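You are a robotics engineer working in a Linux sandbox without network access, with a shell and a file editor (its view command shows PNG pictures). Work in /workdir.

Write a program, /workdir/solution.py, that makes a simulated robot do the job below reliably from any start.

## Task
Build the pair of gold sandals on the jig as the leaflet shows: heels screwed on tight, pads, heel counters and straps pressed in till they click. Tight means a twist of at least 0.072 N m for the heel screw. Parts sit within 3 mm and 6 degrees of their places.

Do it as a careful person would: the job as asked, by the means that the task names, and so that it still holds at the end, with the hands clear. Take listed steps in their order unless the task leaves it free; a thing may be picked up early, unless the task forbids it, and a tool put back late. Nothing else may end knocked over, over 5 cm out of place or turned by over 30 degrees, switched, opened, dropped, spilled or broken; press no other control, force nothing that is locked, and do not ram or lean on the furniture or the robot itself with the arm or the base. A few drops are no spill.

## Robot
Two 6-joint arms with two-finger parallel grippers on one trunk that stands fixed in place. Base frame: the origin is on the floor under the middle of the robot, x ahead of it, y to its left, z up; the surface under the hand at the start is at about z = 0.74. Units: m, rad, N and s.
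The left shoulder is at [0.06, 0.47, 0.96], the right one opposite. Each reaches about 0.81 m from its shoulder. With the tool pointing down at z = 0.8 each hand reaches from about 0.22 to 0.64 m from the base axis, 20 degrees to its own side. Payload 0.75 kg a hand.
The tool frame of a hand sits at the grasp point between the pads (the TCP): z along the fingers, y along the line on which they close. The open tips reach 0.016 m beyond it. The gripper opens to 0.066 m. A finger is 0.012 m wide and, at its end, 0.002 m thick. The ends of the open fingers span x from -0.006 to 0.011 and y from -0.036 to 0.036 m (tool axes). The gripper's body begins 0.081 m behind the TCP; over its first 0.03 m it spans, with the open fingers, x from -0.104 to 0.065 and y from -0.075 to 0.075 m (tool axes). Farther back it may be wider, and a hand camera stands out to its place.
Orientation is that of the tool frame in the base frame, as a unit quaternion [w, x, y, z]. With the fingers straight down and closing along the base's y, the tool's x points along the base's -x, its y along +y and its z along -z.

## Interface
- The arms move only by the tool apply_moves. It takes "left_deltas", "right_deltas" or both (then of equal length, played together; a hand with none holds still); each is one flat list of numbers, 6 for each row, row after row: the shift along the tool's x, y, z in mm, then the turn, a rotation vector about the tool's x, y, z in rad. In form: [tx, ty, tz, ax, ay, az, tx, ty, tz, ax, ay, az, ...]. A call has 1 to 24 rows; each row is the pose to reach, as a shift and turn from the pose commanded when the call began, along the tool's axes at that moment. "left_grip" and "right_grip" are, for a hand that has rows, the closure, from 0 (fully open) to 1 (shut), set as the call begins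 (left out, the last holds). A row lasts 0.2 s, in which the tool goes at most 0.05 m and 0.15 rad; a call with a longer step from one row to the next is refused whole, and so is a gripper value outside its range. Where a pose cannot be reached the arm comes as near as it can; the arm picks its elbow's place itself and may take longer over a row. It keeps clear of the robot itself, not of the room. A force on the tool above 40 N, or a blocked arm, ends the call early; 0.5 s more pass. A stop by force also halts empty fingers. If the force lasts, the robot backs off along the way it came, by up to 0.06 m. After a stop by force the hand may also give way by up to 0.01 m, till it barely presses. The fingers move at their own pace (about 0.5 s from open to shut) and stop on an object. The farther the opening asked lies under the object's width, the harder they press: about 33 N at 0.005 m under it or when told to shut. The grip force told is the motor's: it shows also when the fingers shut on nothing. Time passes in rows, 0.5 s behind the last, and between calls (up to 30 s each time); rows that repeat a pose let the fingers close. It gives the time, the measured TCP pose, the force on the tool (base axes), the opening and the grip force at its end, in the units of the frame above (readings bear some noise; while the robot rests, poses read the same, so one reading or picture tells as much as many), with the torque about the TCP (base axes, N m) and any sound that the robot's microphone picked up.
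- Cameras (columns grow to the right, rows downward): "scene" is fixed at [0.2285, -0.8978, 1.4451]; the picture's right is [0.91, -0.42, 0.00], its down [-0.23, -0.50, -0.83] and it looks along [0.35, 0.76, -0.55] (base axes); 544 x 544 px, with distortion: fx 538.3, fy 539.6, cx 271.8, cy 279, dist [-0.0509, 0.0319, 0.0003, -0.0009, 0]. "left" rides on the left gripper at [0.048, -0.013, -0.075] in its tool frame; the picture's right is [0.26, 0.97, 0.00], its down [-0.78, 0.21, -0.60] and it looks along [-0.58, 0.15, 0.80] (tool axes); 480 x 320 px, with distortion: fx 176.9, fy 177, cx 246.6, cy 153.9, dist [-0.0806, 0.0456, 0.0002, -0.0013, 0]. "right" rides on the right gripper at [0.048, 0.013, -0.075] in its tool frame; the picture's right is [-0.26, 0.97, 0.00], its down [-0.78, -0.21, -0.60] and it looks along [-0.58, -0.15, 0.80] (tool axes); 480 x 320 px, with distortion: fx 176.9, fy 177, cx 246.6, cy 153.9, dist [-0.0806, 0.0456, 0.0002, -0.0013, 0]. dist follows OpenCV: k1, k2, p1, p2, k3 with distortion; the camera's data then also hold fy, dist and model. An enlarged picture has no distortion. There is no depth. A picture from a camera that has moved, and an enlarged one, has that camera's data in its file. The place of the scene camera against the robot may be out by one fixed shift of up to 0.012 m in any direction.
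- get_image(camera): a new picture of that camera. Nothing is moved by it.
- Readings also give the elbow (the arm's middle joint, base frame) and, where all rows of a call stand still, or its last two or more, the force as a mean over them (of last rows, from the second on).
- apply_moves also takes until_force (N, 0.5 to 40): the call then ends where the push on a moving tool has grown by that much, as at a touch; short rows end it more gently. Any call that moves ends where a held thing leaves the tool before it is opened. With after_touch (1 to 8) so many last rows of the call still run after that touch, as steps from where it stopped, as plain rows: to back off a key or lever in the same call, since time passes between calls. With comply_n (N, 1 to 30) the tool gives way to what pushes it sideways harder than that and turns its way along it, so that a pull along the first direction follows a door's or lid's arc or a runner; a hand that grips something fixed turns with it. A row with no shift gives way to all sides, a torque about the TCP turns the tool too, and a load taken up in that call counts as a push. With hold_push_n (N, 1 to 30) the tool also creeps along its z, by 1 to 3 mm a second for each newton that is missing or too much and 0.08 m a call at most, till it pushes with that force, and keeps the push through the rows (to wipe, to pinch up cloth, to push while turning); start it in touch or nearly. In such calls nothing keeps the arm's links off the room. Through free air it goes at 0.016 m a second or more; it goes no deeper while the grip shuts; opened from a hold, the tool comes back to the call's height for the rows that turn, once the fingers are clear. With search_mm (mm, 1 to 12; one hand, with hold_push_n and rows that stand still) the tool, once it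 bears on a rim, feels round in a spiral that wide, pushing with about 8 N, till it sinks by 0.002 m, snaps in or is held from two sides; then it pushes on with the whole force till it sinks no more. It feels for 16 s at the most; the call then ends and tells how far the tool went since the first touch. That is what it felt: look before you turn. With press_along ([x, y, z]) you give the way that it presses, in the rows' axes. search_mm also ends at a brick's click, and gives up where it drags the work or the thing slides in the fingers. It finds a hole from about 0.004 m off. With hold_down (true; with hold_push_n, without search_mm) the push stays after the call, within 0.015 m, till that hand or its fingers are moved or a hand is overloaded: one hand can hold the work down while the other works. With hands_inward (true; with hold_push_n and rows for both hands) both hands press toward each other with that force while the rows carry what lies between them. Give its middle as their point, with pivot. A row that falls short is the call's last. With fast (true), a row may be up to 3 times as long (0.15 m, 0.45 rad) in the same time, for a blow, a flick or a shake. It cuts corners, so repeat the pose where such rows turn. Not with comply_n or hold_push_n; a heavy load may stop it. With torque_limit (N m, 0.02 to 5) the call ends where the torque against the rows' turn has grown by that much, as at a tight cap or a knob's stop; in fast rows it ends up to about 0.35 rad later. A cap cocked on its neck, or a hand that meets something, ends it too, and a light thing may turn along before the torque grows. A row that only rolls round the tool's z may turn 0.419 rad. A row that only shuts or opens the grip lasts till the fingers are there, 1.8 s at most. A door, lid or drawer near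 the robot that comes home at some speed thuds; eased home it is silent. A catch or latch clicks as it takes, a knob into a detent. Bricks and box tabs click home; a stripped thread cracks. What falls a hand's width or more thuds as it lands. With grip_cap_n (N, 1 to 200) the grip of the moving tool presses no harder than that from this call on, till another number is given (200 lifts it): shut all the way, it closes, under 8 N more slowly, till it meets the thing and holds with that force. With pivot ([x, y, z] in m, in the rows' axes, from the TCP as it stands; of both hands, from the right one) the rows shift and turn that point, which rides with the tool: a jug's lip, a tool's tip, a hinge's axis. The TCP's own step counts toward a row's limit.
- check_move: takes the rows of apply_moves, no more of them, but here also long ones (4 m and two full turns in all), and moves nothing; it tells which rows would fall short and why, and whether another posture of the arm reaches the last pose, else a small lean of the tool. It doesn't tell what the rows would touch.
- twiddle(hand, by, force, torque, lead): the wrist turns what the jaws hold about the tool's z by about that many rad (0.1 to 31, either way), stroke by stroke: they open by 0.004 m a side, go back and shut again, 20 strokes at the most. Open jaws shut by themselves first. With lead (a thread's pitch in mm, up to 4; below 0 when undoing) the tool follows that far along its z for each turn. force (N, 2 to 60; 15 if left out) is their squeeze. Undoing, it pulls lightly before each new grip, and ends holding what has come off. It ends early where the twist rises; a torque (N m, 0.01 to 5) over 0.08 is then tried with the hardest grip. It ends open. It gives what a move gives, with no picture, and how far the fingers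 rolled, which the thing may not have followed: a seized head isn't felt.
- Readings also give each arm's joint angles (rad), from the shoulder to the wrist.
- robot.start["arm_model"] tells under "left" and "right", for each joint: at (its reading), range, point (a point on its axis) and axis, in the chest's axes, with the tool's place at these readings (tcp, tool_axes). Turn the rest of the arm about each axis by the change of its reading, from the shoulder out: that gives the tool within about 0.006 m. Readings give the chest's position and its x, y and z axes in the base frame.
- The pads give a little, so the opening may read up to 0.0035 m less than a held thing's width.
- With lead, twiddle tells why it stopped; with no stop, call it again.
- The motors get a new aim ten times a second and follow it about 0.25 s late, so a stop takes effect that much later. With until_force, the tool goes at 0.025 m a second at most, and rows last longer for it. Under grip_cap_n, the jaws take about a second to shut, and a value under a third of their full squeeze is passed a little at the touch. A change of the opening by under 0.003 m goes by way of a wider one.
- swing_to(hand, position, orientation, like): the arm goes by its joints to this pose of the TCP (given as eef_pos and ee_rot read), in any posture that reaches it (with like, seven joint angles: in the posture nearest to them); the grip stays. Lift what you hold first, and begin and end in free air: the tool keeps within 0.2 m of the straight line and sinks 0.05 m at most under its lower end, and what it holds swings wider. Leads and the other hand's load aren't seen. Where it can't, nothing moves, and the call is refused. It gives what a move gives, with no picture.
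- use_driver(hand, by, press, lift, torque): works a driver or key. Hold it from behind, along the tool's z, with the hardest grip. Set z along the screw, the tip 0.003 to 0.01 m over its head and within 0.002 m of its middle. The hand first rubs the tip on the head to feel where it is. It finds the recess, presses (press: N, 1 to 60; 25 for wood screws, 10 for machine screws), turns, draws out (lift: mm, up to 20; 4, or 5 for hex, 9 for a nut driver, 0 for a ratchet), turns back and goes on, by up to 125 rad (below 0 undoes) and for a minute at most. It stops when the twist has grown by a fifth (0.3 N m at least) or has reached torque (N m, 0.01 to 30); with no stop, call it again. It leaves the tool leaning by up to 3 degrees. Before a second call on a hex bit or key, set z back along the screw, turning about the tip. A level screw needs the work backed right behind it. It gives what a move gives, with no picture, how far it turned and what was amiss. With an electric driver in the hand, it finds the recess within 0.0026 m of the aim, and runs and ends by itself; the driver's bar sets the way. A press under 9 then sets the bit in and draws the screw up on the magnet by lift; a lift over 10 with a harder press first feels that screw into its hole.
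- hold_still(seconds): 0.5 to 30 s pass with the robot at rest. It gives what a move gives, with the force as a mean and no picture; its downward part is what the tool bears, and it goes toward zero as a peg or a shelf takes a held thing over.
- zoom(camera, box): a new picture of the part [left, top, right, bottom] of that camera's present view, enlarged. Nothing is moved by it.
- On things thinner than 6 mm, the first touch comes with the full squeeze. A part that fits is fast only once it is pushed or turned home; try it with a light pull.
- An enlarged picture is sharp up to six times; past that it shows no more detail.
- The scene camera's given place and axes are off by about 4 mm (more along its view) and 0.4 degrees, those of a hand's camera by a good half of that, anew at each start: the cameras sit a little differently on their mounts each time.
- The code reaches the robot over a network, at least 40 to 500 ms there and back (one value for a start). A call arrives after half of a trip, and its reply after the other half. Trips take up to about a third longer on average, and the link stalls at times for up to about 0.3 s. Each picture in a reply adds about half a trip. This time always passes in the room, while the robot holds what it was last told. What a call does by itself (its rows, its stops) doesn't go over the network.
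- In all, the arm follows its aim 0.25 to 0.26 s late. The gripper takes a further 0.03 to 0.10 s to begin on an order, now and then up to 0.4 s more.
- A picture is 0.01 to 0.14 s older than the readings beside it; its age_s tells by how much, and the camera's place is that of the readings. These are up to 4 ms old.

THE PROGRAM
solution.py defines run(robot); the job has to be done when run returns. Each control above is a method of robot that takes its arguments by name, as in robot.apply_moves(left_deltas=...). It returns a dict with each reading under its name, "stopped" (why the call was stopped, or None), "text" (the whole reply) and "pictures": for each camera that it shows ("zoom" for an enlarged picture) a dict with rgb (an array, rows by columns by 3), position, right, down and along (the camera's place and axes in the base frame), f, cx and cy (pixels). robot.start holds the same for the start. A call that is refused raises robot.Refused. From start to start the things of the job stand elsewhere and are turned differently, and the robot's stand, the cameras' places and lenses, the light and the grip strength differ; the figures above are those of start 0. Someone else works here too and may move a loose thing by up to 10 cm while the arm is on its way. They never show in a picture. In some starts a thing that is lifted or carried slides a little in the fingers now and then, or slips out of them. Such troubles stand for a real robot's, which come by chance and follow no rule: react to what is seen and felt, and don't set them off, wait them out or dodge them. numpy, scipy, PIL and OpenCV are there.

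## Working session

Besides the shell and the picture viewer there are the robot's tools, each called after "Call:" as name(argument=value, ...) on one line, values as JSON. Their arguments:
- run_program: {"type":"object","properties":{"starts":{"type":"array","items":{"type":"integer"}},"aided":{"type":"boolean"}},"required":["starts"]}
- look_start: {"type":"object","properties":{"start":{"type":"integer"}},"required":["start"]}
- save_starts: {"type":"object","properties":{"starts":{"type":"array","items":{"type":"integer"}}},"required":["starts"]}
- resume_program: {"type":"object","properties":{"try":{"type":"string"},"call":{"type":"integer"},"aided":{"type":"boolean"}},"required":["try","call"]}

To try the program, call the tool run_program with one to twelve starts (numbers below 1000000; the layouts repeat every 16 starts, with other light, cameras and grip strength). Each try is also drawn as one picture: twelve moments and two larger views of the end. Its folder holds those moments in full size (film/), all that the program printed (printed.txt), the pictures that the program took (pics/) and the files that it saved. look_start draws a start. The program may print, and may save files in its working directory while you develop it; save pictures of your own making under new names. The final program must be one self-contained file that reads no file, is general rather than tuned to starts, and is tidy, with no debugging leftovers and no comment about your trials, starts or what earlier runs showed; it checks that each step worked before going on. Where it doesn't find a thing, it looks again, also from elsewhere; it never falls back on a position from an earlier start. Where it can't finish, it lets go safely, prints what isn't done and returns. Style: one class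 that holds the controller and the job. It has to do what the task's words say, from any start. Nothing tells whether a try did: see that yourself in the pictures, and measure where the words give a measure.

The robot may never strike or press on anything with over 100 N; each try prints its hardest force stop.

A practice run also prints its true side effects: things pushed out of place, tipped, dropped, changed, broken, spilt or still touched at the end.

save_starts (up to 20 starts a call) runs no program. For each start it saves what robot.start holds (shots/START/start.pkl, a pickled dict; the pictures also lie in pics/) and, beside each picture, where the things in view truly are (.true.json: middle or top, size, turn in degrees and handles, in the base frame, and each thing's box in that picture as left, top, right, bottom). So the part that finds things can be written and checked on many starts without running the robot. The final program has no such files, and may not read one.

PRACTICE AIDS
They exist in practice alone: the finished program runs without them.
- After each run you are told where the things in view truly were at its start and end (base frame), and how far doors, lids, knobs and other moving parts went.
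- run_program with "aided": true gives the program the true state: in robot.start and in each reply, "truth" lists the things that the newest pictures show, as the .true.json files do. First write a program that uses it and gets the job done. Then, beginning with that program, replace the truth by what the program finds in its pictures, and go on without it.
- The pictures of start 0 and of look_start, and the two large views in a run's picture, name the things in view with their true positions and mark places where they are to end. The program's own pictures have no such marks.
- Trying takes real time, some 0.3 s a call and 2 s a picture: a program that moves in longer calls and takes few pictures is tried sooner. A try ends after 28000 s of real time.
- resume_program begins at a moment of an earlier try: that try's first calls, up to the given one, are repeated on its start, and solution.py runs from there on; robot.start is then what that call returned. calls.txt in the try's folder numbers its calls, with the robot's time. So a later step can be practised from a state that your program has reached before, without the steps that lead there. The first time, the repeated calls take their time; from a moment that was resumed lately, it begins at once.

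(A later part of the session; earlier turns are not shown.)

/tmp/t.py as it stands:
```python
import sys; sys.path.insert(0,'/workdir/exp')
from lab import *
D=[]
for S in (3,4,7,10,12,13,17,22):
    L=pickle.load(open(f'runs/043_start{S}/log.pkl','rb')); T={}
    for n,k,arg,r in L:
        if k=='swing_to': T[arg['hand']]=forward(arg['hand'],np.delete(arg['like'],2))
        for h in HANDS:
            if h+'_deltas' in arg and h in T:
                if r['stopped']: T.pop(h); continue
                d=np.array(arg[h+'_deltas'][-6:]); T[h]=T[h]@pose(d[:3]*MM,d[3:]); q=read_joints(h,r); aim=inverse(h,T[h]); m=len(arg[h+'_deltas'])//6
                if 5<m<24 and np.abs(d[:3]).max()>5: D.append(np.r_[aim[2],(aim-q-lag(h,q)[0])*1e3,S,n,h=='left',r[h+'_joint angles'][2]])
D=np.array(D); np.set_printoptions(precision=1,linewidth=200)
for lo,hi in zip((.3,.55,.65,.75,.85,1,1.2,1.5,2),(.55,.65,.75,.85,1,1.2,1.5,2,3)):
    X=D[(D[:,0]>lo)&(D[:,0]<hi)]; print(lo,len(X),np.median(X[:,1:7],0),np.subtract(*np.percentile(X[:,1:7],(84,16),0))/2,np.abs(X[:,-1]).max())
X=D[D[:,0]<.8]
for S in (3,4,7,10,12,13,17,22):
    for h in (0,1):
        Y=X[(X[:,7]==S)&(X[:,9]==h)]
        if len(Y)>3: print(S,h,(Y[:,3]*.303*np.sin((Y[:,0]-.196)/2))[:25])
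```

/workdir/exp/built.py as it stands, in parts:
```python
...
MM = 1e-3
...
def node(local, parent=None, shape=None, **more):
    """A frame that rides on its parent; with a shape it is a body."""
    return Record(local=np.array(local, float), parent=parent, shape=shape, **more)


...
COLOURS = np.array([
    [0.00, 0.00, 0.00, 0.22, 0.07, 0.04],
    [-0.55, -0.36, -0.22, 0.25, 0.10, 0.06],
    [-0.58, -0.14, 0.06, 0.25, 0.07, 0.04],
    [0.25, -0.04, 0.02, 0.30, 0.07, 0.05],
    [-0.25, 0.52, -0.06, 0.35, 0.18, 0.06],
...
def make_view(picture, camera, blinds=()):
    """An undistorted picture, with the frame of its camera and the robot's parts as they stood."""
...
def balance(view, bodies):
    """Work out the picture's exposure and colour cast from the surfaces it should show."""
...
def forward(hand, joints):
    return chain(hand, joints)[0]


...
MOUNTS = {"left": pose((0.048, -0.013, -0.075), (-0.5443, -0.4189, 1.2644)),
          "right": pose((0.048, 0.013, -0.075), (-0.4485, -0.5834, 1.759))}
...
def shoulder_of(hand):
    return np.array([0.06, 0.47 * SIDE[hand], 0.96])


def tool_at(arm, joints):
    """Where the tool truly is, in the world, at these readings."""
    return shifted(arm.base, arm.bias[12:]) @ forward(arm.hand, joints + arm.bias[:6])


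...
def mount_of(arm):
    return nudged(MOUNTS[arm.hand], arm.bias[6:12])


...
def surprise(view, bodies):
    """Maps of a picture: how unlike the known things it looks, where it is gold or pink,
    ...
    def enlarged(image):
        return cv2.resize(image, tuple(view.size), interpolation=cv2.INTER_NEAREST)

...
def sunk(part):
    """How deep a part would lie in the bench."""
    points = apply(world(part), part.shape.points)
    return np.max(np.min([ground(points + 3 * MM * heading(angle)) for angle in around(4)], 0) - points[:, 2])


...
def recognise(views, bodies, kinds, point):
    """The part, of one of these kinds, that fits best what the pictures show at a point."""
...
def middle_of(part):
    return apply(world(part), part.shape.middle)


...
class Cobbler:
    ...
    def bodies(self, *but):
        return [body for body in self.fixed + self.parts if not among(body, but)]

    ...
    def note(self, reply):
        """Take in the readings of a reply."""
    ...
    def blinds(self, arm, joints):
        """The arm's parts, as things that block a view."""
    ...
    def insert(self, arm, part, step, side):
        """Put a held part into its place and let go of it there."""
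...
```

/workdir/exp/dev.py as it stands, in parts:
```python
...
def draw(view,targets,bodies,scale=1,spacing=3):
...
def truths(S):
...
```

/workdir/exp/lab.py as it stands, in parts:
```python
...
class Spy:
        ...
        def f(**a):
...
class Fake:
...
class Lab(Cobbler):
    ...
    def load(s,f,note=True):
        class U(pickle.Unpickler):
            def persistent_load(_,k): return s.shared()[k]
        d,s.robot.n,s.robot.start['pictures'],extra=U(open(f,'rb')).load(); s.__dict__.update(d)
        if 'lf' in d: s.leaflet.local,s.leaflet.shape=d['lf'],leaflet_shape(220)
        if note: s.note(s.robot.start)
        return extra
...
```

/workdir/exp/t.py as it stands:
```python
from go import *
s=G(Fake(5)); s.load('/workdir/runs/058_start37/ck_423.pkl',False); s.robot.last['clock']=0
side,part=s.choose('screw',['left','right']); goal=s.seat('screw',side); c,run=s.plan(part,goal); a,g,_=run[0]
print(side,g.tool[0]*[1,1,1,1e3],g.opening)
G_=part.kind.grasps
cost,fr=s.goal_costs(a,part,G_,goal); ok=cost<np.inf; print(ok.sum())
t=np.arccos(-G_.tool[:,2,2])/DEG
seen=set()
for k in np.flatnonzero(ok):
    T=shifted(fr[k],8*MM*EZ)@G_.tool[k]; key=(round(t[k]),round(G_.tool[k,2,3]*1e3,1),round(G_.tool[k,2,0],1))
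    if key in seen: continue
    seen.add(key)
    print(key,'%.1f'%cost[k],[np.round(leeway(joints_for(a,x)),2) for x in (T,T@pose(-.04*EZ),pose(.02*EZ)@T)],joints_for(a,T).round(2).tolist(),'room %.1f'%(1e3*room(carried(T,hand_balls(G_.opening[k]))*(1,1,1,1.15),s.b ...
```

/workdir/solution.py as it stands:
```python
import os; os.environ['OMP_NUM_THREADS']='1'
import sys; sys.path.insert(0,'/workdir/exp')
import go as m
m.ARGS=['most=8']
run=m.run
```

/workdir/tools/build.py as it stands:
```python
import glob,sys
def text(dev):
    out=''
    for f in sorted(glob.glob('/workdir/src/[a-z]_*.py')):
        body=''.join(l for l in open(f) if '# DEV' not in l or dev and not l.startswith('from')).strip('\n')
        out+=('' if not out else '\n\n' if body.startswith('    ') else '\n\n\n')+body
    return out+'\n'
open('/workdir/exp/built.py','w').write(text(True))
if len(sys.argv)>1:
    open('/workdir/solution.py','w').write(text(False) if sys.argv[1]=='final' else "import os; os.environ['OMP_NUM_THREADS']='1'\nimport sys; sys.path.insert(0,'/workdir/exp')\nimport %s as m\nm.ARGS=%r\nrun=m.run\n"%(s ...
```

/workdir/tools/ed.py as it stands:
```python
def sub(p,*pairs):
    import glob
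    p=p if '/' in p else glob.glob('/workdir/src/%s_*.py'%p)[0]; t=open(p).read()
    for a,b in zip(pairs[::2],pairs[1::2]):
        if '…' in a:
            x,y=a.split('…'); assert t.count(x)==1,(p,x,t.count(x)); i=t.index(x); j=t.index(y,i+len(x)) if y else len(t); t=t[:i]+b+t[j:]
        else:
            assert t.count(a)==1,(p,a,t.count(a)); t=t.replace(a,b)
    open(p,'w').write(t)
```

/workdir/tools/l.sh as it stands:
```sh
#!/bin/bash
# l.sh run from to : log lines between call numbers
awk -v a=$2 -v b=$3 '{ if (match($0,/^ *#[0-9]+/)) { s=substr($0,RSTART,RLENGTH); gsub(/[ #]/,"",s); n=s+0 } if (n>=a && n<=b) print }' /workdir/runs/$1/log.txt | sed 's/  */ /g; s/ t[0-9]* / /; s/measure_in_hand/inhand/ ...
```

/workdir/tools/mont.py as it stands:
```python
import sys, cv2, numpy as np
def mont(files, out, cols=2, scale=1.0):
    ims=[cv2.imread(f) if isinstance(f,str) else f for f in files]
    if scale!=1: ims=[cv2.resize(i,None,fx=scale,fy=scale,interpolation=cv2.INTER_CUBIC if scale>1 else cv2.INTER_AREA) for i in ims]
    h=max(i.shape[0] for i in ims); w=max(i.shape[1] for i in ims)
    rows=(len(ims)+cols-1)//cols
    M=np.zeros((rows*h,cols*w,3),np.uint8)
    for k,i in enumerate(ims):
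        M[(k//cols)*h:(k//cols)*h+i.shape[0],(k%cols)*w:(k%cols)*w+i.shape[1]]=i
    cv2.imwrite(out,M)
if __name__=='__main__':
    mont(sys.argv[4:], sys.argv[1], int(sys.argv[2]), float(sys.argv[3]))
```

```bash
cd /workdir/exp; sed -i 's/ck_423/ck_422/' t.py; python t.py | tail -n +6 | head -50; cat ../src/g_find.py
```

```text
right [[  -0.1    1.     0.2   -3. ]
 [   0.5    0.3   -0.8   11.2]
 [  -0.8   -0.    -0.6   10.1]
 [   0.     0.     0.  1000. ]] [0.]
264
(79, np.float64(7.5), np.float64(-1.0)) 3.0 [np.float64(0.04), np.float64(0.05), np.float64(0.09)] [1.1, 1.17, 0.97, -2.44, 0.46, 2.56] room 2.7
(68, np.float64(9.8), np.float64(-0.9)) 2.2 [np.float64(0.06), np.float64(0.12), np.float64(0.06)] [1.09, 1.12, 0.91, -1.77, 0.28, 1.9] room 3.7
(68, np.float64(4.3), np.float64(0.9)) 2.2 [np.float64(0.07), np.float64(0.13), np.float64(0.06)] [1.09, 1.13, 0.92, -1.83, 0.29, -1.18] room 3.6
(56, np.float64(6.8), np.float64(0.8)) 2.1 [np.float64(0.07), np.float64(0.09), np.float64(0.11)] [1.08, 1.14, 0.76, -0.77, 0.37, -2.23] room 3.7
(68, np.float64(7.7), np.float64(-0.9)) 2.8 [np.float64(0.07), np.float64(0.13), np.float64(0.06)] [1.09, 1.12, 0.92, -1.81, 0.29, 1.94] room 1.6
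(68, np.float64(7.2), np.float64(0.9)) 1.9 [np.float64(0.07), np.float64(0.13), np.float64(0.06)] [1.09, 1.12, 0.92, -1.82, 0.29, -1.19] room 6.4
(56, np.float64(10.1), np.float64(-0.8)) 2.4 [np.float64(0.07), np.float64(0.09), np.float64(0.11)] [1.08, 1.14, 0.75, -0.75, 0.38, 0.89] room 2.1
(56, np.float64(9.6), np.float64(0.8)) 1.9 [np.float64(0.07), np.float64(0.09), np.float64(0.11)] [1.08, 1.14, 0.75, -0.75, 0.38, -2.25] room 6.5
(79, np.float64(10.4), np.float64(-1.0)) 2.5 [np.float64(0.05), np.float64(0.05), np.float64(0.1)] [1.1, 1.16, 0.98, -2.44, 0.46, 2.56] room 5.6
(68, np.float64(2.2), np.float64(0.9)) 2.7 [np.float64(0.07), np.float64(0.14), np.float64(0.07)] [1.1, 1.12, 0.94, -1.87, 0.29, -1.14] room 1.5
(56, np.float64(5.1), np.float64(0.8)) 2.5 [np.float64(0.08), np.float64(0.08), np.float64(0.12)] [1.09, 1.13, 0.79, -0.8, 0.36, -2.2] room 2.0
from d_vision import *  # DEV
from f_plan import *  # DEV


# ---------------------------------------------------------------- finding loose parts

def ramp(value, low, high):
    return np.clip((value - low) / (high - low), 0, 1)


def surprise(view, bodies):
    """Maps of a picture: how unlike the known things it looks, where it is gold or pink,
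    how far off the known things are and where they are plain bench."""
    pixels = pixel_grid(view, 4) - 0.5
    depth, paint, _ = (v.reshape(pixels.shape[:2]) for v in cast(*sight(view, pixels), bodies + view.blinds))

    def enlarged(image):
        return cv2.resize(image, tuple(view.size), interpolation=cv2.INTER_NEAREST)

    tone = tones(cv2.GaussianBlur(view.rgb, (0, 0), 0.7)) - view.white.astype(np.float32)
    small = cv2.resize(tone, paint.shape[::-1], interpolation=cv2.INTER_AREA)
    least = np.full(tone.shape[:2], 99, np.float32)
    for kind in np.unique(paint):
        here = paint == kind
        if kind in (TABLE, MAT, JIG):
            plain = (here & (misfit(small, kind) < 9)).astype(np.float32)[..., None]
            sums = cv2.GaussianBlur(np.dstack([small * plain, plain]), (0, 0), 5)
            usual = (sums[..., :3] + 0.01 * COLOURS[kind, :3]) / (sums[..., 3:] + 0.01)
            light, warmth, redness = cv2.split(tone - enlarged(usual))
            wrong = np.maximum(light / 0.07, -light / 0.11) ** 2 + (warmth / 0.05) ** 2 + (redness / 0.04) ** 2
        else:
            wrong = misfit(tone, kind) * 0.7
        np.minimum(least, wrong, out=least, where=enlarged(cv2.dilate(here.astype(np.uint8), None)) > 0)
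    light, warmth, redness = cv2.split(tone)
    lit = ramp(light, -1.9, -1.5)
    return Record(odd=np.sqrt(least), tone=tone,
                  gold=ramp(warmth, 0.12, 0.25) * ramp(redness, 0.16, 0.06) * lit,
                  pink=ramp(redness, 0.1, 0.22) * ramp(redness - 0.7 * warmth, 0, 0.08) * lit,
                  depth=enlarged(cv2.erode(np.minimum(depth, 9).astype(np.float32), None)),
                  plain=enlarged(cv2.erode(np.isin(paint, (TABLE, MAT, JIG)).astype(np.float32), None)),
                  warm=enlarged(cv2.dilate((COLOURS[paint, 1] > 0.2).astype(np.float32), None)))


def ground(points):
    """The height of the table, board or jig under points."""
    x, y = points[..., 0] / MM, points[..., 1] / MM
    return MM * np.where((abs(x - 15) < 135) & (abs(y) < 108), JIG_TOP, MAT_TOP * ((abs(x) < 170) & (abs(y) < 420)))


def sunk(part):
    """How deep a part would lie in the bench."""
    points = apply(world(part), part.shape.points)
    return np.max(np.min([ground(points + 3 * MM * heading(angle)) for angle in around(4)], 0) - points[:, 2])


def poll(views, bodies, low, high):
    """Let pictures vote on points just over the bench: is something gold, pink or unknown there?"""
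    grid = np.stack(np.meshgrid(*(np.arange(a, b, 2.5 * MM) for a, b in zip(low, high)),
                                np.array([3.5, 10, 17, 26]) * MM, indexing="ij"), -1)
    grid[..., 2] += ground(grid)
    points = grid.reshape(-1, 3)
    sums = np.zeros((len(points), 4), np.float32)
    for view in views:
        pixels, depth = project(view, points)
        some = np.flatnonzero(framed(view, pixels) & (depth > 0.05))
        if len(some):
            seen = surprise(view, bodies)
            distance = np.linalg.norm(points[some] - world(view.camera)[:3, 3], axis=1)
            odd = cv2.GaussianBlur(ramp(seen.odd, 0.7, 3), (0, 0), 1.5)
            odd, gold, pink, behind, plain, warm = (lookup(image, pixels[some]) for image in (
                odd, seen.gold, seen.pink, seen.depth, seen.plain, seen.warm))
            weight = (behind > distance - 6 * MM) * np.clip(view.f * MM / distance, 0, 1) ** 2
            coloured = np.maximum(gold, pink)
            for_colour, for_odd = weight * (1 - 0.8 * warm * gold), weight * (plain + (1 - plain) * 0.3)
            sums[some] += np.c_[for_colour, for_colour * coloured, for_odd, for_odd * odd]
    sums = np.moveaxis(sums.reshape(grid.shape[:3] + (4,)), -1, 0)
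    return Record(grid=grid, coloured=sums[1] / (sums[0] + 0.4), odd=sums[3] / (sums[2] + 0.4))


def peaks(score, least, spacing):
    """The places of a map's highest values, best first."""
    found = np.argwhere((score > least) & (score >= ndimage.maximum_filter(score, 2 * spacing + 1)))
    return [tuple(place) for place in found[np.argsort(-score[tuple(found.T)])]]


def lumps(votes, bodies):
    """Where gold or pink things other than these seem to lie, the surest first."""
    full = ramp(votes.coloured, 0.55, 0.75)
    for body in bodies:
        points = apply(inv(world(body)), votes.grid[full > 0])
        if body.shape.tree is None:
            boxes = body.shape.boxes[:, None]
            outside = np.maximum(boxes[..., 0, :] - points, points - boxes[..., 1, :]).max(2).min(0) - 3 * MM
        else:
            outside = (level(points, 1) @ ConvexHull(body.shape.points).equations.T).max(1) - 7 * MM
        full[full > 0] *= outside > 0
    sums = ndimage.gaussian_filter(np.einsum("ijk,ijkl->ijl", full, np.insert(votes.grid, 3, 1, -1)), (7, 7, 0))
    return [sums[place][:3] / sums[place][3] for place in peaks(sums[..., 3], 0.06, 8)]


def specks(votes, radius):
    """Where small things, round and of no colour, seem to lie, the surest first."""
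    cells = np.hypot(*np.mgrid[-12:13, -12:13]) * 2.5 * MM
    ring = (abs(cells - radius - 8 * MM) < 1.5 * MM).astype(np.uint8)
    odd = votes.odd * (1 - ramp(votes.coloured, 0.5, 0.8))
    score = np.zeros(odd.shape[:2])
    for layer, weight in ((odd[..., :3].mean(2), 1), (odd[..., 0], 0.7)):
        rim = 0.5 * cv2.dilate(layer, ring) + 0.5 * cv2.filter2D(layer, -1, ring / ring.sum())
        score = np.maximum(score, weight * (cv2.GaussianBlur(layer, (0, 0), radius / (7 * MM)) - rim))
    return [votes.grid[place][1] for place in peaks(score, 0.1, 5)]


def likely_poses(views, maps, kind, point, count):
    """Poses of a part near a point that keep it inside its patch in every picture, best first."""
    shape = kind.shape
    spots, face = scatter(shape, 1500)
    kinds, which, numbers = np.unique(shape.paint[face], return_inverse=True, return_counts=True)
    keep = np.arange(1500) * 0.618034 % 1 < (1.6 / np.sqrt(numbers))[which]
    spots, face = spots[keep] - shape.middle, face[keep]
    fields = []
    for view, seen in zip(views, maps):
        distance = np.linalg.norm(point - world(view.camera)[:3, 3])
        hidden = seen.depth < distance - shape.radius / 2
        if GOLD in kinds:
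            maybe = np.maximum(seen.gold, seen.pink) > 0.5
            sure, maybe = maybe & (seen.warm * seen.gold < 0.5), maybe | (seen.odd > 3) & (seen.tone[..., 0] > 0)
        else:
            sure = cv2.medianBlur(seen.odd, 5) > 2.2
            maybe = sure | (seen.plain < 0.5)
        both = []
        for patch, core in ((maybe, sure), (seen.pink > 0.5, seen.pink > 0.5)):
            field = sum(share * cv2.distanceTransform((~mask).astype(np.uint8), cv2.DIST_L2, 3).clip(0, 300)
                        for share, mask in ((1, patch | hidden), (0.15, core)))
            field = cv2.GaussianBlur(field, (0, 0), 1.5) * float(distance / view.f)
            both.append(np.dstack([field, *np.gradient(field)[::-1]]))
        fields.append(both)
    turns = attitudes(len(kind.turns))
    middles = point + np.random.default_rng(0).normal(0, shape.radius / 7, (len(turns), 3))
    pink = shape.paint[face] == PINK
    for round_ in range(18):
        arms = spots @ turns.transpose(0, 2, 1)
        normal, right, cost = np.diag([1] * 3 + [shape.radius ** 2 / 3] * 3) * 1.0, 0, 0
        for view, field in zip(views, fields):
            pixels, depth = project(view, middles[:, None] + arms)
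            values = np.where(pink[:, None], lookup(field[1], pixels), lookup(field[0], pixels))
            pull = (values[..., 1:] * (view.f / depth)[..., None]) @ world(view.camera)[:3, :2].T
            rows = np.concatenate([pull, np.cross(arms, pull)], -1)
            normal = normal + rows.transpose(0, 2, 1) @ rows
            right = right - rows.transpose(0, 2, 1) @ values[..., :1]
            cost = cost + values[..., 0].mean(1) / len(views)
        step = 1.4 * np.linalg.solve(normal, right)[..., 0]
        turns, middles = Rotation.from_rotvec(step[:, 3:]).as_matrix() @ turns, middles + step[:, :3]
        if round_ == 5:
            best = np.argsort(cost)[:160]
            turns, middles = turns[best], middles[best]
    points, normals = middles[:, None] + spots @ turns.transpose(0, 2, 1), shape.normals[face] @ turns.transpose(0, 2, 1)
    for view, seen in zip(views, maps):
        shown = np.sum(unit(world(view.camera)[:3, 3] - points) * normals, -1) > 0.2
        wrong = np.minimum(misfit(lookup(seen.tone, project(view, points)[0]), shape.paint[face]), 12)
        cost = cost + 0.1 * MM * np.sum(wrong * shown, 1) / (shown.sum(1) + 1e-9) / len(views)
    rest = (points[..., 2] - ground(points)).min(1)
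    cost = cost + 0.1 * np.maximum(np.abs(rest - 5 * MM) - 7 * MM, 0) * (point[2] < 0.05)
    found = []
    for k in np.argsort(cost):
        frame = pose(middles[k] - turns[k] @ shape.middle, turns[k])
        if all(np.einsum("kij,ij->k", (other @ kind.turns)[:, :3, :3], turns[k]).max() < 2.85 for other in found):
            found.append(frame)
        if len(found) == count:
            break
    return found


def trial(views, bodies, kind, frame, reaches=(14, 7, 4), turn=20):
    """A part of this kind fitted to the pictures from a first guess; its share tells how well."""
    part = node(frame, shape=kind.shape, kind=kind)
    cameras = [loose(view.camera, spread(0.3, 0.06)) for view in views]
    result = fit(views, [part], bodies + [part], [loose(part, spread(5, turn))] + cameras, reaches)
    for camera in cameras:
        camera.frame.local = camera.about
    whole = sum(len(outline(view, part, [part], 4).points) for view in views)
    visible = sum(len(trace.points) for trace in result.traces) / max(whole, 1)
    part.share = result.found[0] / (result.shown[0] + 8) * ramp(visible, 0, 0.4) * ramp(sunk(part), 0.015, 0.004)
    return part


def recognise(views, bodies, kinds, point):
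    """The part, of one of these kinds, that fits best what the pictures show at a point."""
    def best(parts):
        return max(parts, key=lambda part: part.share)

    maps = [surprise(view, bodies) for view in views]
    part = best(trial(views, bodies, kind, frame)
                for kind in kinds for frame in likely_poses(views, maps, kind, point, 6))
    kind, frame = part.kind, part.local
    if kind.name == "heel":
        part = best(trial(views, bodies, kind, frame @ pose(turn=EZ * angle), (6,)) for angle in around(30))
    if kind.name == "screw" and frame[2, 2] > 0.9:
        return trial(views, bodies, kind, pose(frame[:3, 3]), turn=0.3)
    return best([part, trial(views, bodies, kind, part.local, (10, 7, 7, 4))])


def head_patch(view, screw):
    """The top of a screw's head in a picture, as if seen from above, with ten pixels to a mm."""
    points = np.insert(np.mgrid[-45:46, -45:46].T * 0.1, 2, 4, -1) * MM + world(screw)[:3, 3]
    return np.log(lookup(view.smooth, project(view, points)[0]).mean(-1) + 5)


def unturned(before, after):
    """Whether the cross stands alike in two patches of a screw's head."""
    radius, after = np.hypot(*np.mgrid[-37:38, -37:38]), after[8:-8, 8:-8]
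    match = cv2.matchTemplate(before, after, cv2.TM_CCOEFF_NORMED, mask=(radius < 37).astype(np.uint8))
    row, column = np.unravel_index(match.argmax(), match.shape)
    recess = (radius < 26).astype(np.float32)
    crosses = [cv2.GaussianBlur(patch, (0, 0), 1.5)
               - cv2.GaussianBlur(patch * recess, (0, 0), 6) / (cv2.GaussianBlur(recess, (0, 0), 6) + 1e-6)
               for patch in (before[row:row + 75, column:column + 75], after)]
    print("      alike %.2f" % np.corrcoef([cross[radius < 24] for cross in crosses])[0, 1])  # DEV
    return bool(np.corrcoef([cross[radius < 24] for cross in crosses])[0, 1] > 0.7)


def find_leaflet(views, bodies):
    """The leaflet's pose: the leaning sheet on which the print in all pictures coincides."""
    across, up = np.meshgrid(np.arange(-0.34, 0.34, 0.006), np.arange(0.02, 0.28, 0.012), indexing="ij")
    sheet = np.stack([0 * up, across, up], -1)
    prints = []
    for view in views:
        pixels, depth = project(view, np.array([0.26, 0, 0.08]))
        if depth > 0 and framed(view, pixels, -100):
            seen = surprise(view, bodies)
            light = np.maximum(seen.tone[..., 0], -0.8)
            fine = cv2.GaussianBlur(light, (0, 0), 1.2) - cv2.GaussianBlur(light, (0, 0), 4)
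            fine = np.tanh(fine / 0.03) * cv2.erode((seen.depth > 0.15).astype(np.float32), np.ones((15, 15)))
            prints.append((view, np.pad(fine[1:-1, 1:-1], 1)))
    best = (0, None)
    for x, angle in itertools.product(np.arange(0.18, 0.3, 0.005), np.arange(-20, 21, 2) * DEG):
        frame = pose((x, 0, 0), rot(EZ * angle) @ rot(EY * LEAFLET_LEAN))
        values = np.array([lookup(image, project(view, apply(frame, sheet))[0]) for view, image in prints])
        agreement = (values.sum(0) ** 2 - np.sum(values ** 2, 0)).mean(-1) if prints else across[:, 0] * 0
        sums = ndimage.gaussian_filter1d(ndimage.uniform_filter1d(agreement, 68, mode="constant"), 2)
        if sums.max() > best[0]:
            best = (sums.max(), frame @ pose(EY * across[sums.argmax(), 0]))
    return best[1]
```

```bash
cd /workdir; grep examine runs/058_start33/log.txt | awk '$1>"#1560" && length($1)==5' | cut -c1-60 | head -12; python tools/mont.py tmp/a.png 1 0.8 runs/058_start33/v/1571_*.jpg runs/058_start33/v/1602_*.jpg
```

```text
#1571 t2104  examine [ 46. -57.  29.] None
#1602 t2138  examine [ 46. -14.  37.] None
#1718 t2243  examine [ -51. -277.   28.] None
#1724 t2258  examine [-48. 277.  26.] None
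#1730 t2272  examine [ 116. -279.   27.] None
#1736 t2287  examine [ 40. 280.  26.] None
#1743 t2304  examine [ 216. -160.   26.] None
#1750 t2322  examine [  39. -295.   27.] None
#1756 t2336  examine [116. 276.  26.] None
#1765 t2360  examine [57. -5. 31.] None
#1772 t2377  examine [ 52. -94.  42.] None
#1889 t2483  examine [ -50. -275.   27.] None
```

View /workdir/tmp/a.png

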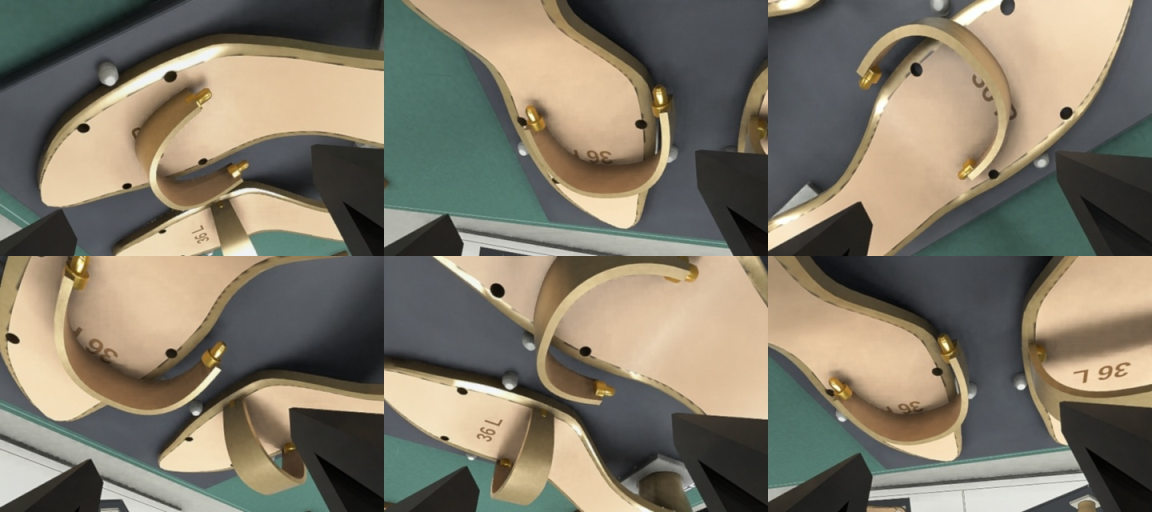

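```bash
cd /workdir; grep -c "pop" runs/058_start*/log.txt | tr '\n' ' '; grep -c "snap" runs/058_start*/log.txt | cut -d: -f2 | tr '\n' ' '; echo; tools/l.sh 058_start41 100 300 100 | grep -E "examine|Mishap" | head -30;  tools/l.sh 058_start39 1420 1450 120 | grep -v meas; tools/l.sh 058_start43 1368 1400 120 | grep -v meas; cat exp/off.py; cat src/b_mesh.py | sed -n 60,165p
```

```text
runs/058_start28/log.txt:0 runs/058_start30/log.txt:0 runs/058_start31/log.txt:0 runs/058_start32/log.txt:0 runs/058_start33/log.txt:1 runs/058_start34/log.txt:0 runs/058_start35/log.txt:0 runs/058_start37/log.txt:0 runs/058_start39/log.txt:0 runs/058_start40/log.txt:0 runs/058_start41/log.txt:0 runs/058_start43/log.txt:0 8 8 0 0 6 0 0 0 8 0 8 6 
#122 examine [250. 272. 14.] ('heel', ([242., 277., -1.]), 'up 1.00')
#129 examine [-77. 497. 14.] ('counter', ([-73., 484., 27.]), 'up 0.03')
#136 examine [144. 475. 13.] ('bow', ([91., 461., 5.]), 'up 1.00')
#143 examine [152. -323. 22.] ('bow', ([166., -293., 10.]), 'up 0.31')
#150 examine [91. 255. 23.] ('wide', ([114., 278., 19.]), 'up 0.01')
#157 examine [-48. -283. 28.] None
#163 examine [38. -302. 30.] ('wide', ([41., -285., 18.]), 'up 1.00')
#170 examine [-48. 277. 29.] None
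#177 examine [228. -105. 26.] None
#184 examine [39. 275. 26.] None
#190 examine [-28. 373. 26.] None
#199 examine [275. 259. 11.] None
#205 examine [141. -336. 25.] ('counter', ([155., -359., 16.]), 'up 0.98')
#212 examine [117. -292. 30.] None
#219 examine [-140. 215. 19.] ('screw', ([-140., 216., 23.]), 'up 1.00')
#226 examine [183. -325. 10.] None
#233 examine [148. 450. 10.] None
#239 examine [-57. 490. 10.] None
#246 examine [98. 437. 10.] None
#252 examine [40. 327. 19.] None
#258 examine [85. 472. 10.] None
#264 examine [145. -345. 19.] None
#270 examine [163. -360. 19.] None
#277 examine [-157. 385. 19.] ('screw', ([-159., 386., 23.]), 'up 1.00')
Mishap: a part is missing: heel
#1425 pinch left wide gap 18.1 of 18.3 26.2 [-0.2 0.5 0.9]
#1426 MISHAP ['advance', 'advance', 'fetch', 'hand_over', 'grip', 'send', 'play']
#1435 examine [-71. 203. 21.] None
#1372 pinch left wide gap 18.5 of 19.0 25.6 [-0.8 0.2 -1.8]
#1374 MISHAP ['advance', 'advance', 'fetch', 'pick', 'follow', 'send', 'play']
#1382 examine [163. 463. 12.] ('wide', ([199., 496., 40.]), 'up -1.00')
#1382 STEP wide ['left', 'right']
#1382 plan wide 5.5 l4/t143>r22/t45
#1382 plan wide 1.2 r22/t11
#1382 plan wide 1.8 r19/t24
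#1382 plan wide 4.8 l4/t143>r22/t11
#1382 plan wide 1.8 r19/t24
#1391 pinch right wide gap 18.5 of 19.0 26.0 [-0.4 1.3 -0.5]
from x1 import *
s=X(Fake(0)); P0=list(s.parts)
def load(S):
    o=pickle.load(open(f'/workdir/tmp/tour{S}.pkl','rb')); s.arms=o['arms']; s.B=truths(S)[0]; s.parts=list(P0); return o
def unpack(d):
    a=s.arms[d['hand']]
    for h,(q,g) in d['arms'].items(): s.arms[h].joints,s.arms[h].gap=q,g
    v=make_view(dict(rgb=cv2.imdecode(d['png'],1),f=d['f'],cx=d['centre'][0]+.5,cy=d['centre'][1]+.5),node(tool_at(a,a.joints)@mount_of(a)),[b for x in s.arms.values() for b in s.blinds(x,x.joints)]); balance(v,s.bodies()); return v
    return loft([level(outline, low), level(outline, high)], paint,
                (paint, paint if top is None else top))


def box(low, high, paint):
    (x0, y0, z0), (x1, y1, z1) = low, high
    return slab([(x0, y0), (x1, y0), (x1, y1), (x0, y1)], z0, z1, paint)


def turned(x, y, profile, paint, sides=16, crease=40):
    """A round piece from (radius, height) pairs."""
    return loft([level(circle(x, y, r, sides), z) for r, z in profile], paint, crease=crease)


def hole(x, y, z, radius):
    return loft([level(circle(x, y, radius), z + 0.05)], HOLE, (None, HOLE))


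def mesh(*pieces):
    """Pieces joined into one shape, with the edges that can show in a picture."""
    starts = np.cumsum([0] + [len(p.points) for p in pieces])
    points = np.vstack([p.points for p in pieces])
    faces = np.vstack([p.faces + s for p, s in zip(pieces, starts)])
    paint = np.concatenate([p.paint for p in pieces]).astype(int)
    crease = np.concatenate([np.full(len(p.faces), p.crease * DEG) for p in pieces])
    quads = points[faces]
    span = np.cross(quads[:, 2] - quads[:, 0], quads[:, 3] - quads[:, 1])
    area = np.linalg.norm(span, axis=1) / 2
    normals = span / (2 * area[:, None] + 1e-18)
    sides = {}
    for f, quad in enumerate(faces.tolist()):
        for a, b in zip(quad, quad[1:] + quad[:1]):
            if a != b:
                sides.setdefault((min(a, b), max(a, b)), []).append(f)
    ends = np.array(list(sides))
    pair = np.array([(f[0], f[-1]) for f in sides.values()])
    one, two = pair.T
    sharp = ((one == two) | (paint[one] != paint[two])
             | (np.sum(normals[one] * normals[two], 1) < np.cos(crease[one])))
    middle = (points.min(0) + points.max(0)) / 2
    bounds = np.cumsum([0] + [len(p.faces) for p in pieces])
    chunks = [np.arange(a, min(a + 96, b)) for first, b in zip(bounds, bounds[1:])
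              for a in range(first, b, 96)]
    centres = np.array([quads[c].reshape(-1, 3).mean(0) for c in chunks])
    radii = np.array([np.linalg.norm(quads[c] - m, axis=2).max() for c, m in zip(chunks, centres)])
    return Record(points=points, faces=faces, quads=quads, paint=paint, normals=normals, area=area,
                  planes=np.sum(normals * quads.mean(1), 1), ends=ends, pair=pair, sharp=sharp,
                  middle=middle, radius=np.linalg.norm(points - middle, axis=1).max(),
                  chunks=chunks, centres=centres, radii=radii, tree=None,
                  boxes=np.array([(p.points.min(0), p.points.max(0)) for p in pieces]))


def scatter(shape, count):
    """Points spread evenly over a shape, and the face of each."""
    k = np.arange(count) + 0.5
    face = np.searchsorted(np.cumsum(shape.area), k * shape.area.sum() / count)
    s, t = (k * 0.7548777 % 1)[:, None], (k * 0.5698403 % 1)[:, None]
    a, b, c, d = shape.quads[face].transpose(1, 0, 2)
    return (a + (b - a) * s) * (1 - t) + (d + (c - d) * s) * t, face


def node(local, parent=None, shape=None, **more):
    """A frame that rides on its parent; with a shape it is a body."""
    return Record(local=np.array(local, float), parent=parent, shape=shape, **more)


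def world(frame):
    return frame.local if frame.parent is None else world(frame.parent) @ frame.local


def lineage(frame):
    return [] if frame is None else [frame] + lineage(frame.parent)


def among(thing, things):
    return any(thing is other for other in things)


def cast(eye, rays, bodies):
    """For unit rays from one eye: distance to the first body, its paint there and its number."""
    depth = np.full(len(rays), np.inf)
    paint = np.full(len(rays), ANY)
    which = np.full(len(rays), -1)
    for number, body in enumerate(bodies):
        shape, frame = body.shape, world(body)
        origin, local = apply(inv(frame), eye), rays @ frame[:3, :3]
        centres = shape.centres - origin
        clear = np.sum(centres ** 2, 1) - shape.radii ** 2
        near = centres @ local.T > np.where(clear > 0, np.sqrt(np.abs(clear)), -np.inf)[:, None]
        if not near.any():
            continue
        height = shape.planes - shape.normals @ origin
        corners = shape.quads - origin
        walls = np.cross(corners, np.roll(corners, -1, 1))
        for c in np.flatnonzero(near.any(1)):
            faces, some = shape.chunks[c], np.flatnonzero(near[c])
            faces = faces[height[faces] < 0]
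            inside = walls[faces].reshape(-1, 3) @ local[some].T <= 1e-12
            f, r = np.nonzero(inside.reshape(len(faces), 4, len(some)).all(1))
            f, r = faces[f], some[r]
            reach = height[f] / np.minimum(np.sum(shape.normals[f] * local[r], 1), -1e-9)
            order = np.argsort(-reach)
            order = order[reach[order] < depth[r[order]]]
            depth[r[order]], paint[r[order]] = reach[order], shape.paint[f[order]]
            which[r[order]] = number
    return depth, paint, which
```

```bash
cd /workdir; n=$(grep "pop" runs/058_start33/log.txt | sed 's/ *#//; s/ .*//'); tools/l.sh 058_start33 $((n-4)) $((n+40)) 200; ls tmp/tour*; cat exp/x5.py | tail -22; cat exp/dev.py | head -30
```

```text
 #1317 apply_moves: heard: snap
#1317 creep 12 (0.8 1.3 5.6|1)(0.7 1.3 5.5|1)(-0.3 1.1 4.6|0)(-0.8 0.6 4.4|1)(-0.7 -0.3 3.4|0)(0.5 -1.9 3.3|3)(0.3 -1.3 1.2|2)(0.6 -1.0 1.1|4)(0.5 -0.8 0.9|1)
 #1318 apply_moves: heard: pop
#1318 push 3.5 [-0.2 0.2 -0.4] [-0.6, 0.8, 4.2]
#1323 meas gauge 2 0.82 [-0.1 0.1 -0.3 0.6 0.3 2.9]
#1323 sits pad left [0. -0.4 0.2 0.2 0.2 -0. ] False ([-77, 54, 74], -91.0, 0)
#1323 STEP pad ['left', 'right']
 #1330 apply_moves: heard: snap
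#1330 creep 3 (-0.3 -0.0 4.9|2)(-0.4 0.4 3.4|1)(-0.4 0.8 3.3|1)
#1331 push 3.5 [0.1 0. -0.1] [-0.5, 2.4, 7.1]
#1335 STEP pad ['right']
#1335 plan pad 0.9 r29/t0
#1337 meas close_in 1 0.95 [0.3 -0.6 -0.2 0.1 -0.4 0.1]
#1346 pinch right pad gap 28.1 of 29.0 31.4 [-0.5 0.7 0.9]
#1349 meas inhand 1 0.90 [0.9 -0.9 1.5 -4.6 -4.9 -0. ]
#1349 plan pad 8.7 r28/t7>l29/t157>r29/t11
#1352 meas inhand 1 0.86 [0. 0.1 -0.1 -1.6 -2.2 0.1]
#1354 meas close_in 1 0.92 [-0.7 -0.9 2.3 -0.2 0.3 0.8]
tmp/tour12.pkl
tmp/tour16.pkl
tmp/tour17.pkl
tmp/tour18.pkl
tmp/tour19.pkl
tmp/tour20.pkl
tmp/tour21.pkl
tmp/tour22.pkl
tmp/tour24.pkl
tmp/tour25.pkl
tmp/tour26.pkl
tmp/tour27.pkl
def run(robot):
    s=C(robot); S=int(os.getcwd().split('start')[-1]); s.find_board(); out={'tour':[],'near':[]}; B,_=truths(S); s.B=B
    for a in s.arms.values(): s.survey(a)
    for a in s.arms.values(): s.swing(a,a.joints)
    F=[]
    for a in s.arms.values(): s.grip(a,0); F.append(s.grip(a,0)[a.hand+'_finger_force']); s.grip(a,WIDEST)
    known={}
    z=s.robot.__getattr__('zoom')
    def zoom(**k):
        r=z(**k)
        for t in r.get('truth',[]):
            if 'centre' in t: known[(t['name'],)+tuple(np.round(t['centre'],3))]=t
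        return r
    s.robot.zoom=zoom
    for h in('right','left'):
        V=s.tour(s.arms[h]); out['tour']+=[[pack(s,x) for x in [v]+v.tiles] for v in V]; print(h,[int(v.found) for v in V]); s.park(s.arms[h])
    out['truth0']=list(known.values())
    for t in sorted(out['truth0'],key=lambda t:t['centre'][1]):
        if NAMES.get(t['name']) in('heel','counter','wide','bow','screw'):
          try: known={}; p=t['centre']-B+np.random.normal(0,.003,3); V=s.inspect(p,.025 if 'screw' in t['name'] else .06,3); out['near'].append((t,p,[pack(s,v) for v in V],list(known.values())))
          except robot.Refused: pass
    out['arms']=s.arms; pickle.dump(out,open(f'/workdir/tmp/tour{S}.pkl','wb')); print('F',F,[len(n[2]) for n in out['near']],s.robot.last['clock'])
import sys,pickle,time; sys.path[:0]=['/workdir/src','/workdir/tools']
from d_vision import *
from mont import mont
np.set_printoptions(precision=2,suppress=True,linewidth=200)
def fat(p):
    p=dict(p); p['rgb']=cv2.imdecode(p['png'],1); return p
def slim(p):
    p=dict(p); p['png']=cv2.imencode('.png',p.pop('rgb'))[1]; return p
def campose(p):
    R=np.array([p['right'],p['down'],p['along']]).T; u,_,vt=np.linalg.svd(R); return pose(p['position'],u@vt)
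def draw(view,targets,bodies,scale=1,spacing=3):
    im=cv2.resize(view.rgb[...,::-1],None,fx=scale,fy=scale,interpolation=cv2.INTER_CUBIC)
    for b in targets:
        t=outline(view,b,bodies,spacing)
        if not len(t.points): continue
        find_edges(t,4); s=edge_errors(t,.8).sure
        for p,k in zip(t.pixels,s):
            cv2.circle(im,tuple(int(round(v*16)) for v in (p+.5)*scale-.5),10,(255,0,0) if k>.4 else (0,0,255),-1,cv2.LINE_AA,4)
    return im
def shapefit(groups,params,builders,reaches,prior=3.,fixed=(),verbose=True):
    """groups: list of (views,targets,bodies,free); builders: list of (fn(params)->pieces, [bodies])"""
    keys=[(k,i) for k in params if k not in fixed for i in range(np.size(params[k]))]
    for k in params: params[k]=np.array(params[k],float)
    p0={k:v.copy() for k,v in params.items()}
    pts=lambda fn:np.vstack([p.points for p in fn(params)])
    free=[]
    for g in groups:
        for f in g[3]:
            if not among(f,free): free.append(f)
    idx={id(f.frame):k for k,f in enumerate(free)}
```

```bash
cd /workdir; cat > exp/re_.py <<'E'
# rebuild views of a run offline: r=Re(run); r.at(ck); r.view(call)
from go import *
import json,glob
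class Re(G):
    def __init__(s,R):
        super().__init__(Fake(0)); s.open(R)
    def open(s,R):
        s.R='/workdir/runs/'+R; s.L={n:r for n,k,a,r in pickle.load(open(s.R+'/log.pkl','rb'))}; s.B=truths(int(R.split('start')[1]))[0]
        s.cks=sorted(int(f.split('_')[-1][:-4]) for f in glob.glob(s.R+'/ck_*.pkl'))
    def at(s,n): return s.load(s.R+'/ck_%d.pkl'%max(c for c in s.cks if c<=n),False)
    def view(s,n):
        r=dict(s.L[max(k for k in s.L if k<n)]); r['text']=''; s.note(r); j=json.load(open(s.R+'/pics/%03d_zoom.json'%n)); j=j.get('camera',j) if isinstance(j.get('camera'),dict) else j
        a=min(s.arms.values(),key=lambda a:np.linalg.norm((forward(a.hand,a.joints)@MOUNTS[a.hand])[:3,3]+shoulder_of(a.hand)-j['position']))
        j['rgb']=cv2.imread(s.R+'/pics/%03d_zoom.png'%n)[...,::-1].copy()
        v=make_view(j,node(tool_at(a,a.joints)@mount_of(a)),[b for x in s.arms.values() for b in s.blinds(x,x.joints)]); balance(v,s.bodies()); v.arm=a; return v
    def zooms(s,n0,n1): return [n for n in range(n0,n1+1) if n not in s.L]
    def last(s,n,count=3): return [s.view(k) for k in s.zooms(n-12,n)[-count:]]
E
cat > exp/t.py <<'E'
from re_ import *
s=Re('058_start33'); s.at(1772); ims=[]
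for n,p in ((1571,(46,-57,29)),(1602,(46,-14,37))):
    V=s.last(n); t=time.time(); f=recognise(V,s.bodies(),[s.kinds['wide']],np.array(p)*MM); print(f.share,middle_of(f)*1e3,time.time()-t)
    ims+=[draw(v,[f],s.bodies()+[f]) for v in V]
    if n==1571:
      for v in V:
        m=surprise(v,s.bodies()); ims.append((np.dstack([m.warm,ramp(m.odd,1,4),m.gold])*255).astype(np.uint8))
mont(ims,'/workdir/tmp/a.png',3,.7)
E
python - <<'E'
import sys; sys.path.insert(0,'tools')
from ed import sub
sub('g','if kind in (TABLE, MAT, JIG):','if kind in PLAIN:',
'''def ramp(''','''PLAIN = (TABLE, MAT, JIG, CREAM)


def ramp(''',
'''    lit = ramp(light, -1.9, -1.5)…def ground''','''    odd, lit = np.sqrt(least), ramp(light, -1.9, -1.5)
    warm = enlarged(cv2.dilate(((COLOURS[paint, 1] > 0.2) & (paint != CREAM)).astype(np.float32), None))
    gold = ramp(warmth, 0.12, 0.25) * ramp(redness, 0.16, 0.06) * lit
    return Record(odd=odd, tone=tone, warm=warm, gold=gold * np.maximum(warm, ramp(odd, 2, 3.5)),
                  pink=ramp(redness, 0.1, 0.22) * ramp(redness - 0.7 * warmth, 0, 0.08) * lit,
                  depth=enlarged(cv2.erode(np.minimum(depth, 9).astype(np.float32), None)),
                  plain=enlarged(cv2.erode(np.isin(paint, PLAIN).astype(np.float32), None)))


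''')
E
python tools/build.py; cd exp; python t.py
```

```text
Traceback (most recent call last):
  File "/workdir/exp/t.py", line 4, in <module>
    V=s.last(n); t=time.time(); f=recognise(V,s.bodies(),[s.kinds['wide']],np.array(p)*MM); print(f.share,middle_of(f)*1e3,time.time()-t)
  File "/workdir/exp/re_.py", line 17, in last
    def last(s,n,count=3): return [s.view(k) for k in s.zooms(n-12,n)[-count:]]
                                   ~~~~~~^^^
  File "/workdir/exp/re_.py", line 12, in view
    r=dict(s.L[max(k for k in s.L if k<n)]); r['text']=''; s.note(r); j=json.load(open(s.R+'/pics/%03d_zoom.json'%n)); j=j.get('camera',j) if isinstance(j.get('camera'),dict) else j
                                                                                  ~~~~^^^^^^^^^^^^^^^^^^^^^^^^^^^^^^
FileNotFoundError: [Errno 2] No such file or directory: '/workdir/runs/058_start33/pics/1567_zoom.json'
```

View /workdir/tmp/a.png

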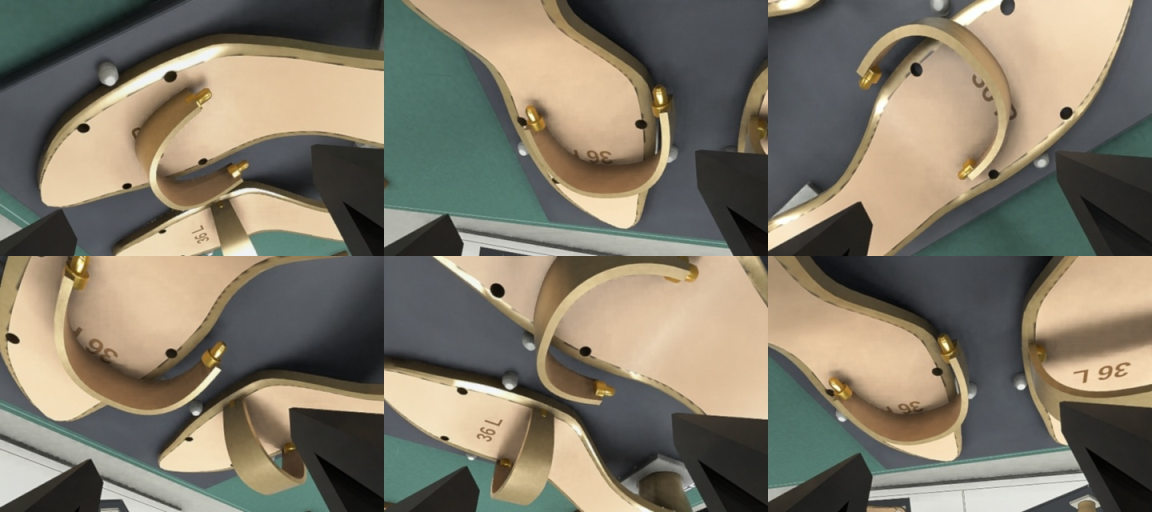

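```bash
cd /workdir; ls runs/058_start33/pics | grep png | sed 's/_.*//' | sort -n | tr '\n' ' ' | tail -c 600; ls runs/058_start33/pics | grep -c png; du -sh runs/058_start33 runs; df -h /workdir | tail -1
```

```text
2585 2588 2590 2592 2593 2594 2595 2596 2598 2599 2600 2601 2602 2604 2605 2606 2607 2608 2610 2611 2612 2613 2614 2617 2618 2619 2620 2621 2623 2624 2625 2626 2627 2629 2630 2631 2632 2633 2635 2636 2637 2638 2639 2641 2642 2643 2644 2645 2649 2650 2651 2652 2653 2655 2656 2657 2658 2659 2661 2662 2663 2664 2665 2667 2668 2669 2670 2671 2673 2674 2675 2676 2677 2679 2680 2681 2682 2683 2685 2686 2687 2688 2689 2691 2692 2693 2694 2695 2697 2698 2699 2700 2701 2704 2706 2708 2710 2712 2714 2717 2720 2723 2725 2727 2729 2731 2733 2735 2737 2739 2741 2743 2745 2748 2750 2752 2755 2757 2760 2762 1211
275M	runs/058_start33
4.0G	runs
/dev/vda        252G  6.2G   75G   8% /
```

```bash
cd /workdir; python - <<'E'
import sys; sys.path.insert(0,'tools')
from ed import sub
sub('exp/re_.py',"    def at(","        N=sorted(int(os.path.basename(f).split('_')[0]) for f in glob.glob(s.R+'/pics/*_zoom.png')); s.P=dict(zip([n for n in range(1,9999) if n not in s.L],N))\n    def at(","zoom.json'%n","zoom.json'%s.P[n]","zoom.png'%n","zoom.png'%s.P[n]")
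E
grep -v -E "zoom|apply_moves|swing" runs/058_start33/calls.txt | head -3; cd exp; python t.py
```

```text
0.914967165972037 [ 51.9 -41.7  33.4] 0.7934324741363525
0.9211651955049075 [ 51.8 -42.   33.2] 0.8080825805664062
```

View /workdir/tmp/a.png

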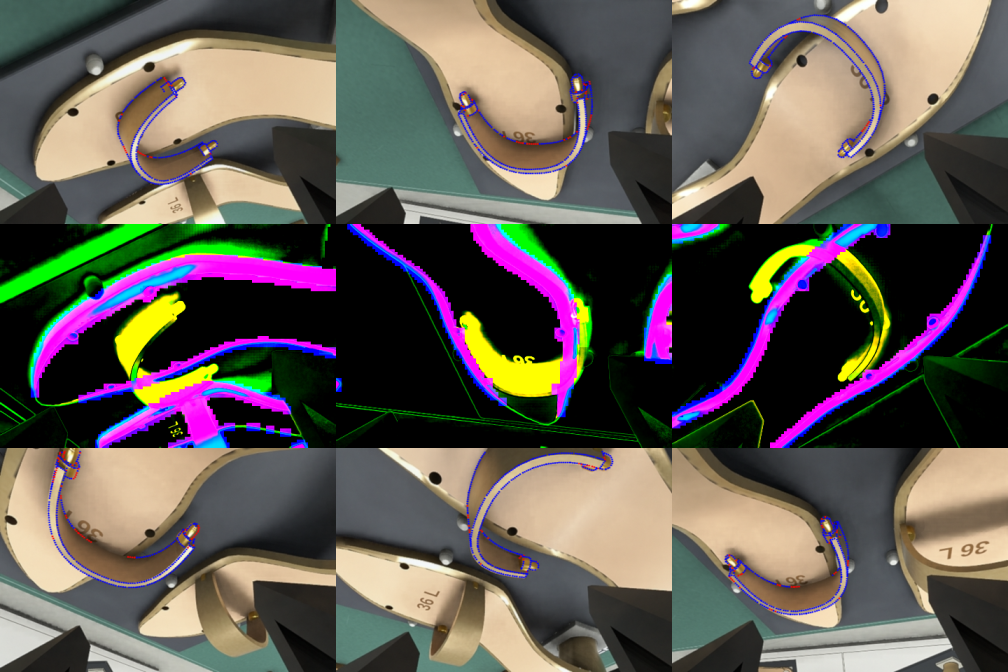

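```bash
cd /workdir; tools/l.sh 058_start37 440 900 50 | grep examine | sed 's/examine//; s/None//' | tr -d '\n' | cut -c1-1200; cat > exp/t.py <<'E'
from re_ import *
s=Re('058_start37'); ims=[]
for R,ck,n,p in (('058_start37',782,447,(-123,160,19)),('058_start37',782,898,(-117,160,19)),('058_start34',1200,537,(68,-110,19)),('058_start35',741,419,(-74,-55,72))):
    s.open(R); s.at(ck)
    V=s.last(n); t=time.time(); f=recognise(V,s.bodies(),[s.kinds['screw']],np.array(p)*MM); print(f.share,middle_of(f)*1e3,f.local[:3,2],sunk(f),time.time()-t)
    ims+=[draw(v,[f],s.bodies()+[f]) for v in V]
mont(ims,'/workdir/tmp/a.png',3,.6)
E
cd exp; python t.py
```

```text
#447  [-123. 160. 19.] #478  [-117. 160. 19.] #485  [-70. 162. 19.] #492  [-95. 180. 19.] #499  [-110. 282. 19.] #505  [-115. 62. 27.] #515  [-77. 200. 19.] #524  [-42. 72. 27.] #530  [-107. 110. 19.] #538  [0. 82. 27.] #545  [-65. 110. 19.] #552  [-130. 270. 19.] #560  [-27. 110. 19.] #568  [20. 110. 19.] #575  [-122. 27. 19.] #691  [-117. 160. 19.] #699  [135. 295. 19.] #706  [-77. -200. 19.] #712  [-67. 200. 19.] #720  [208. -305. 10.] #727  [-77. 447. 10.] #733  [380. -383. 10.] #740  [78. 577. 10.] #747  [0. -318. 19.] #754  [-105. 420. 19.] #761  [193. 377. 10.] #767  [20. -278. 19.] #774  [-110. -113. 19.] #782  [118. -323. 19.] #898  [-117. 160. 19.] ('screw', ([-113., 1
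0.6493826173920377 [-118.2  158.8   12.2] [ 1.  -0.2  0.2] 0.000672884909833988 0.34448719024658203
0.668695480874062 [-118.   159.3   11.9] [ 1.  -0.2  0.2] 0.001346561479901821 0.3275744915008545
0.5885002625053579 [  74.2 -101.3   14.1] [-0.5  0.7  0.5] 0.0038290212377079386 0.4280271530151367
0.9115721103951618 [-75.6 -55.4  68.7] [-0. -0.  1.] -0.04216063475173788 0.48068714141845703
```

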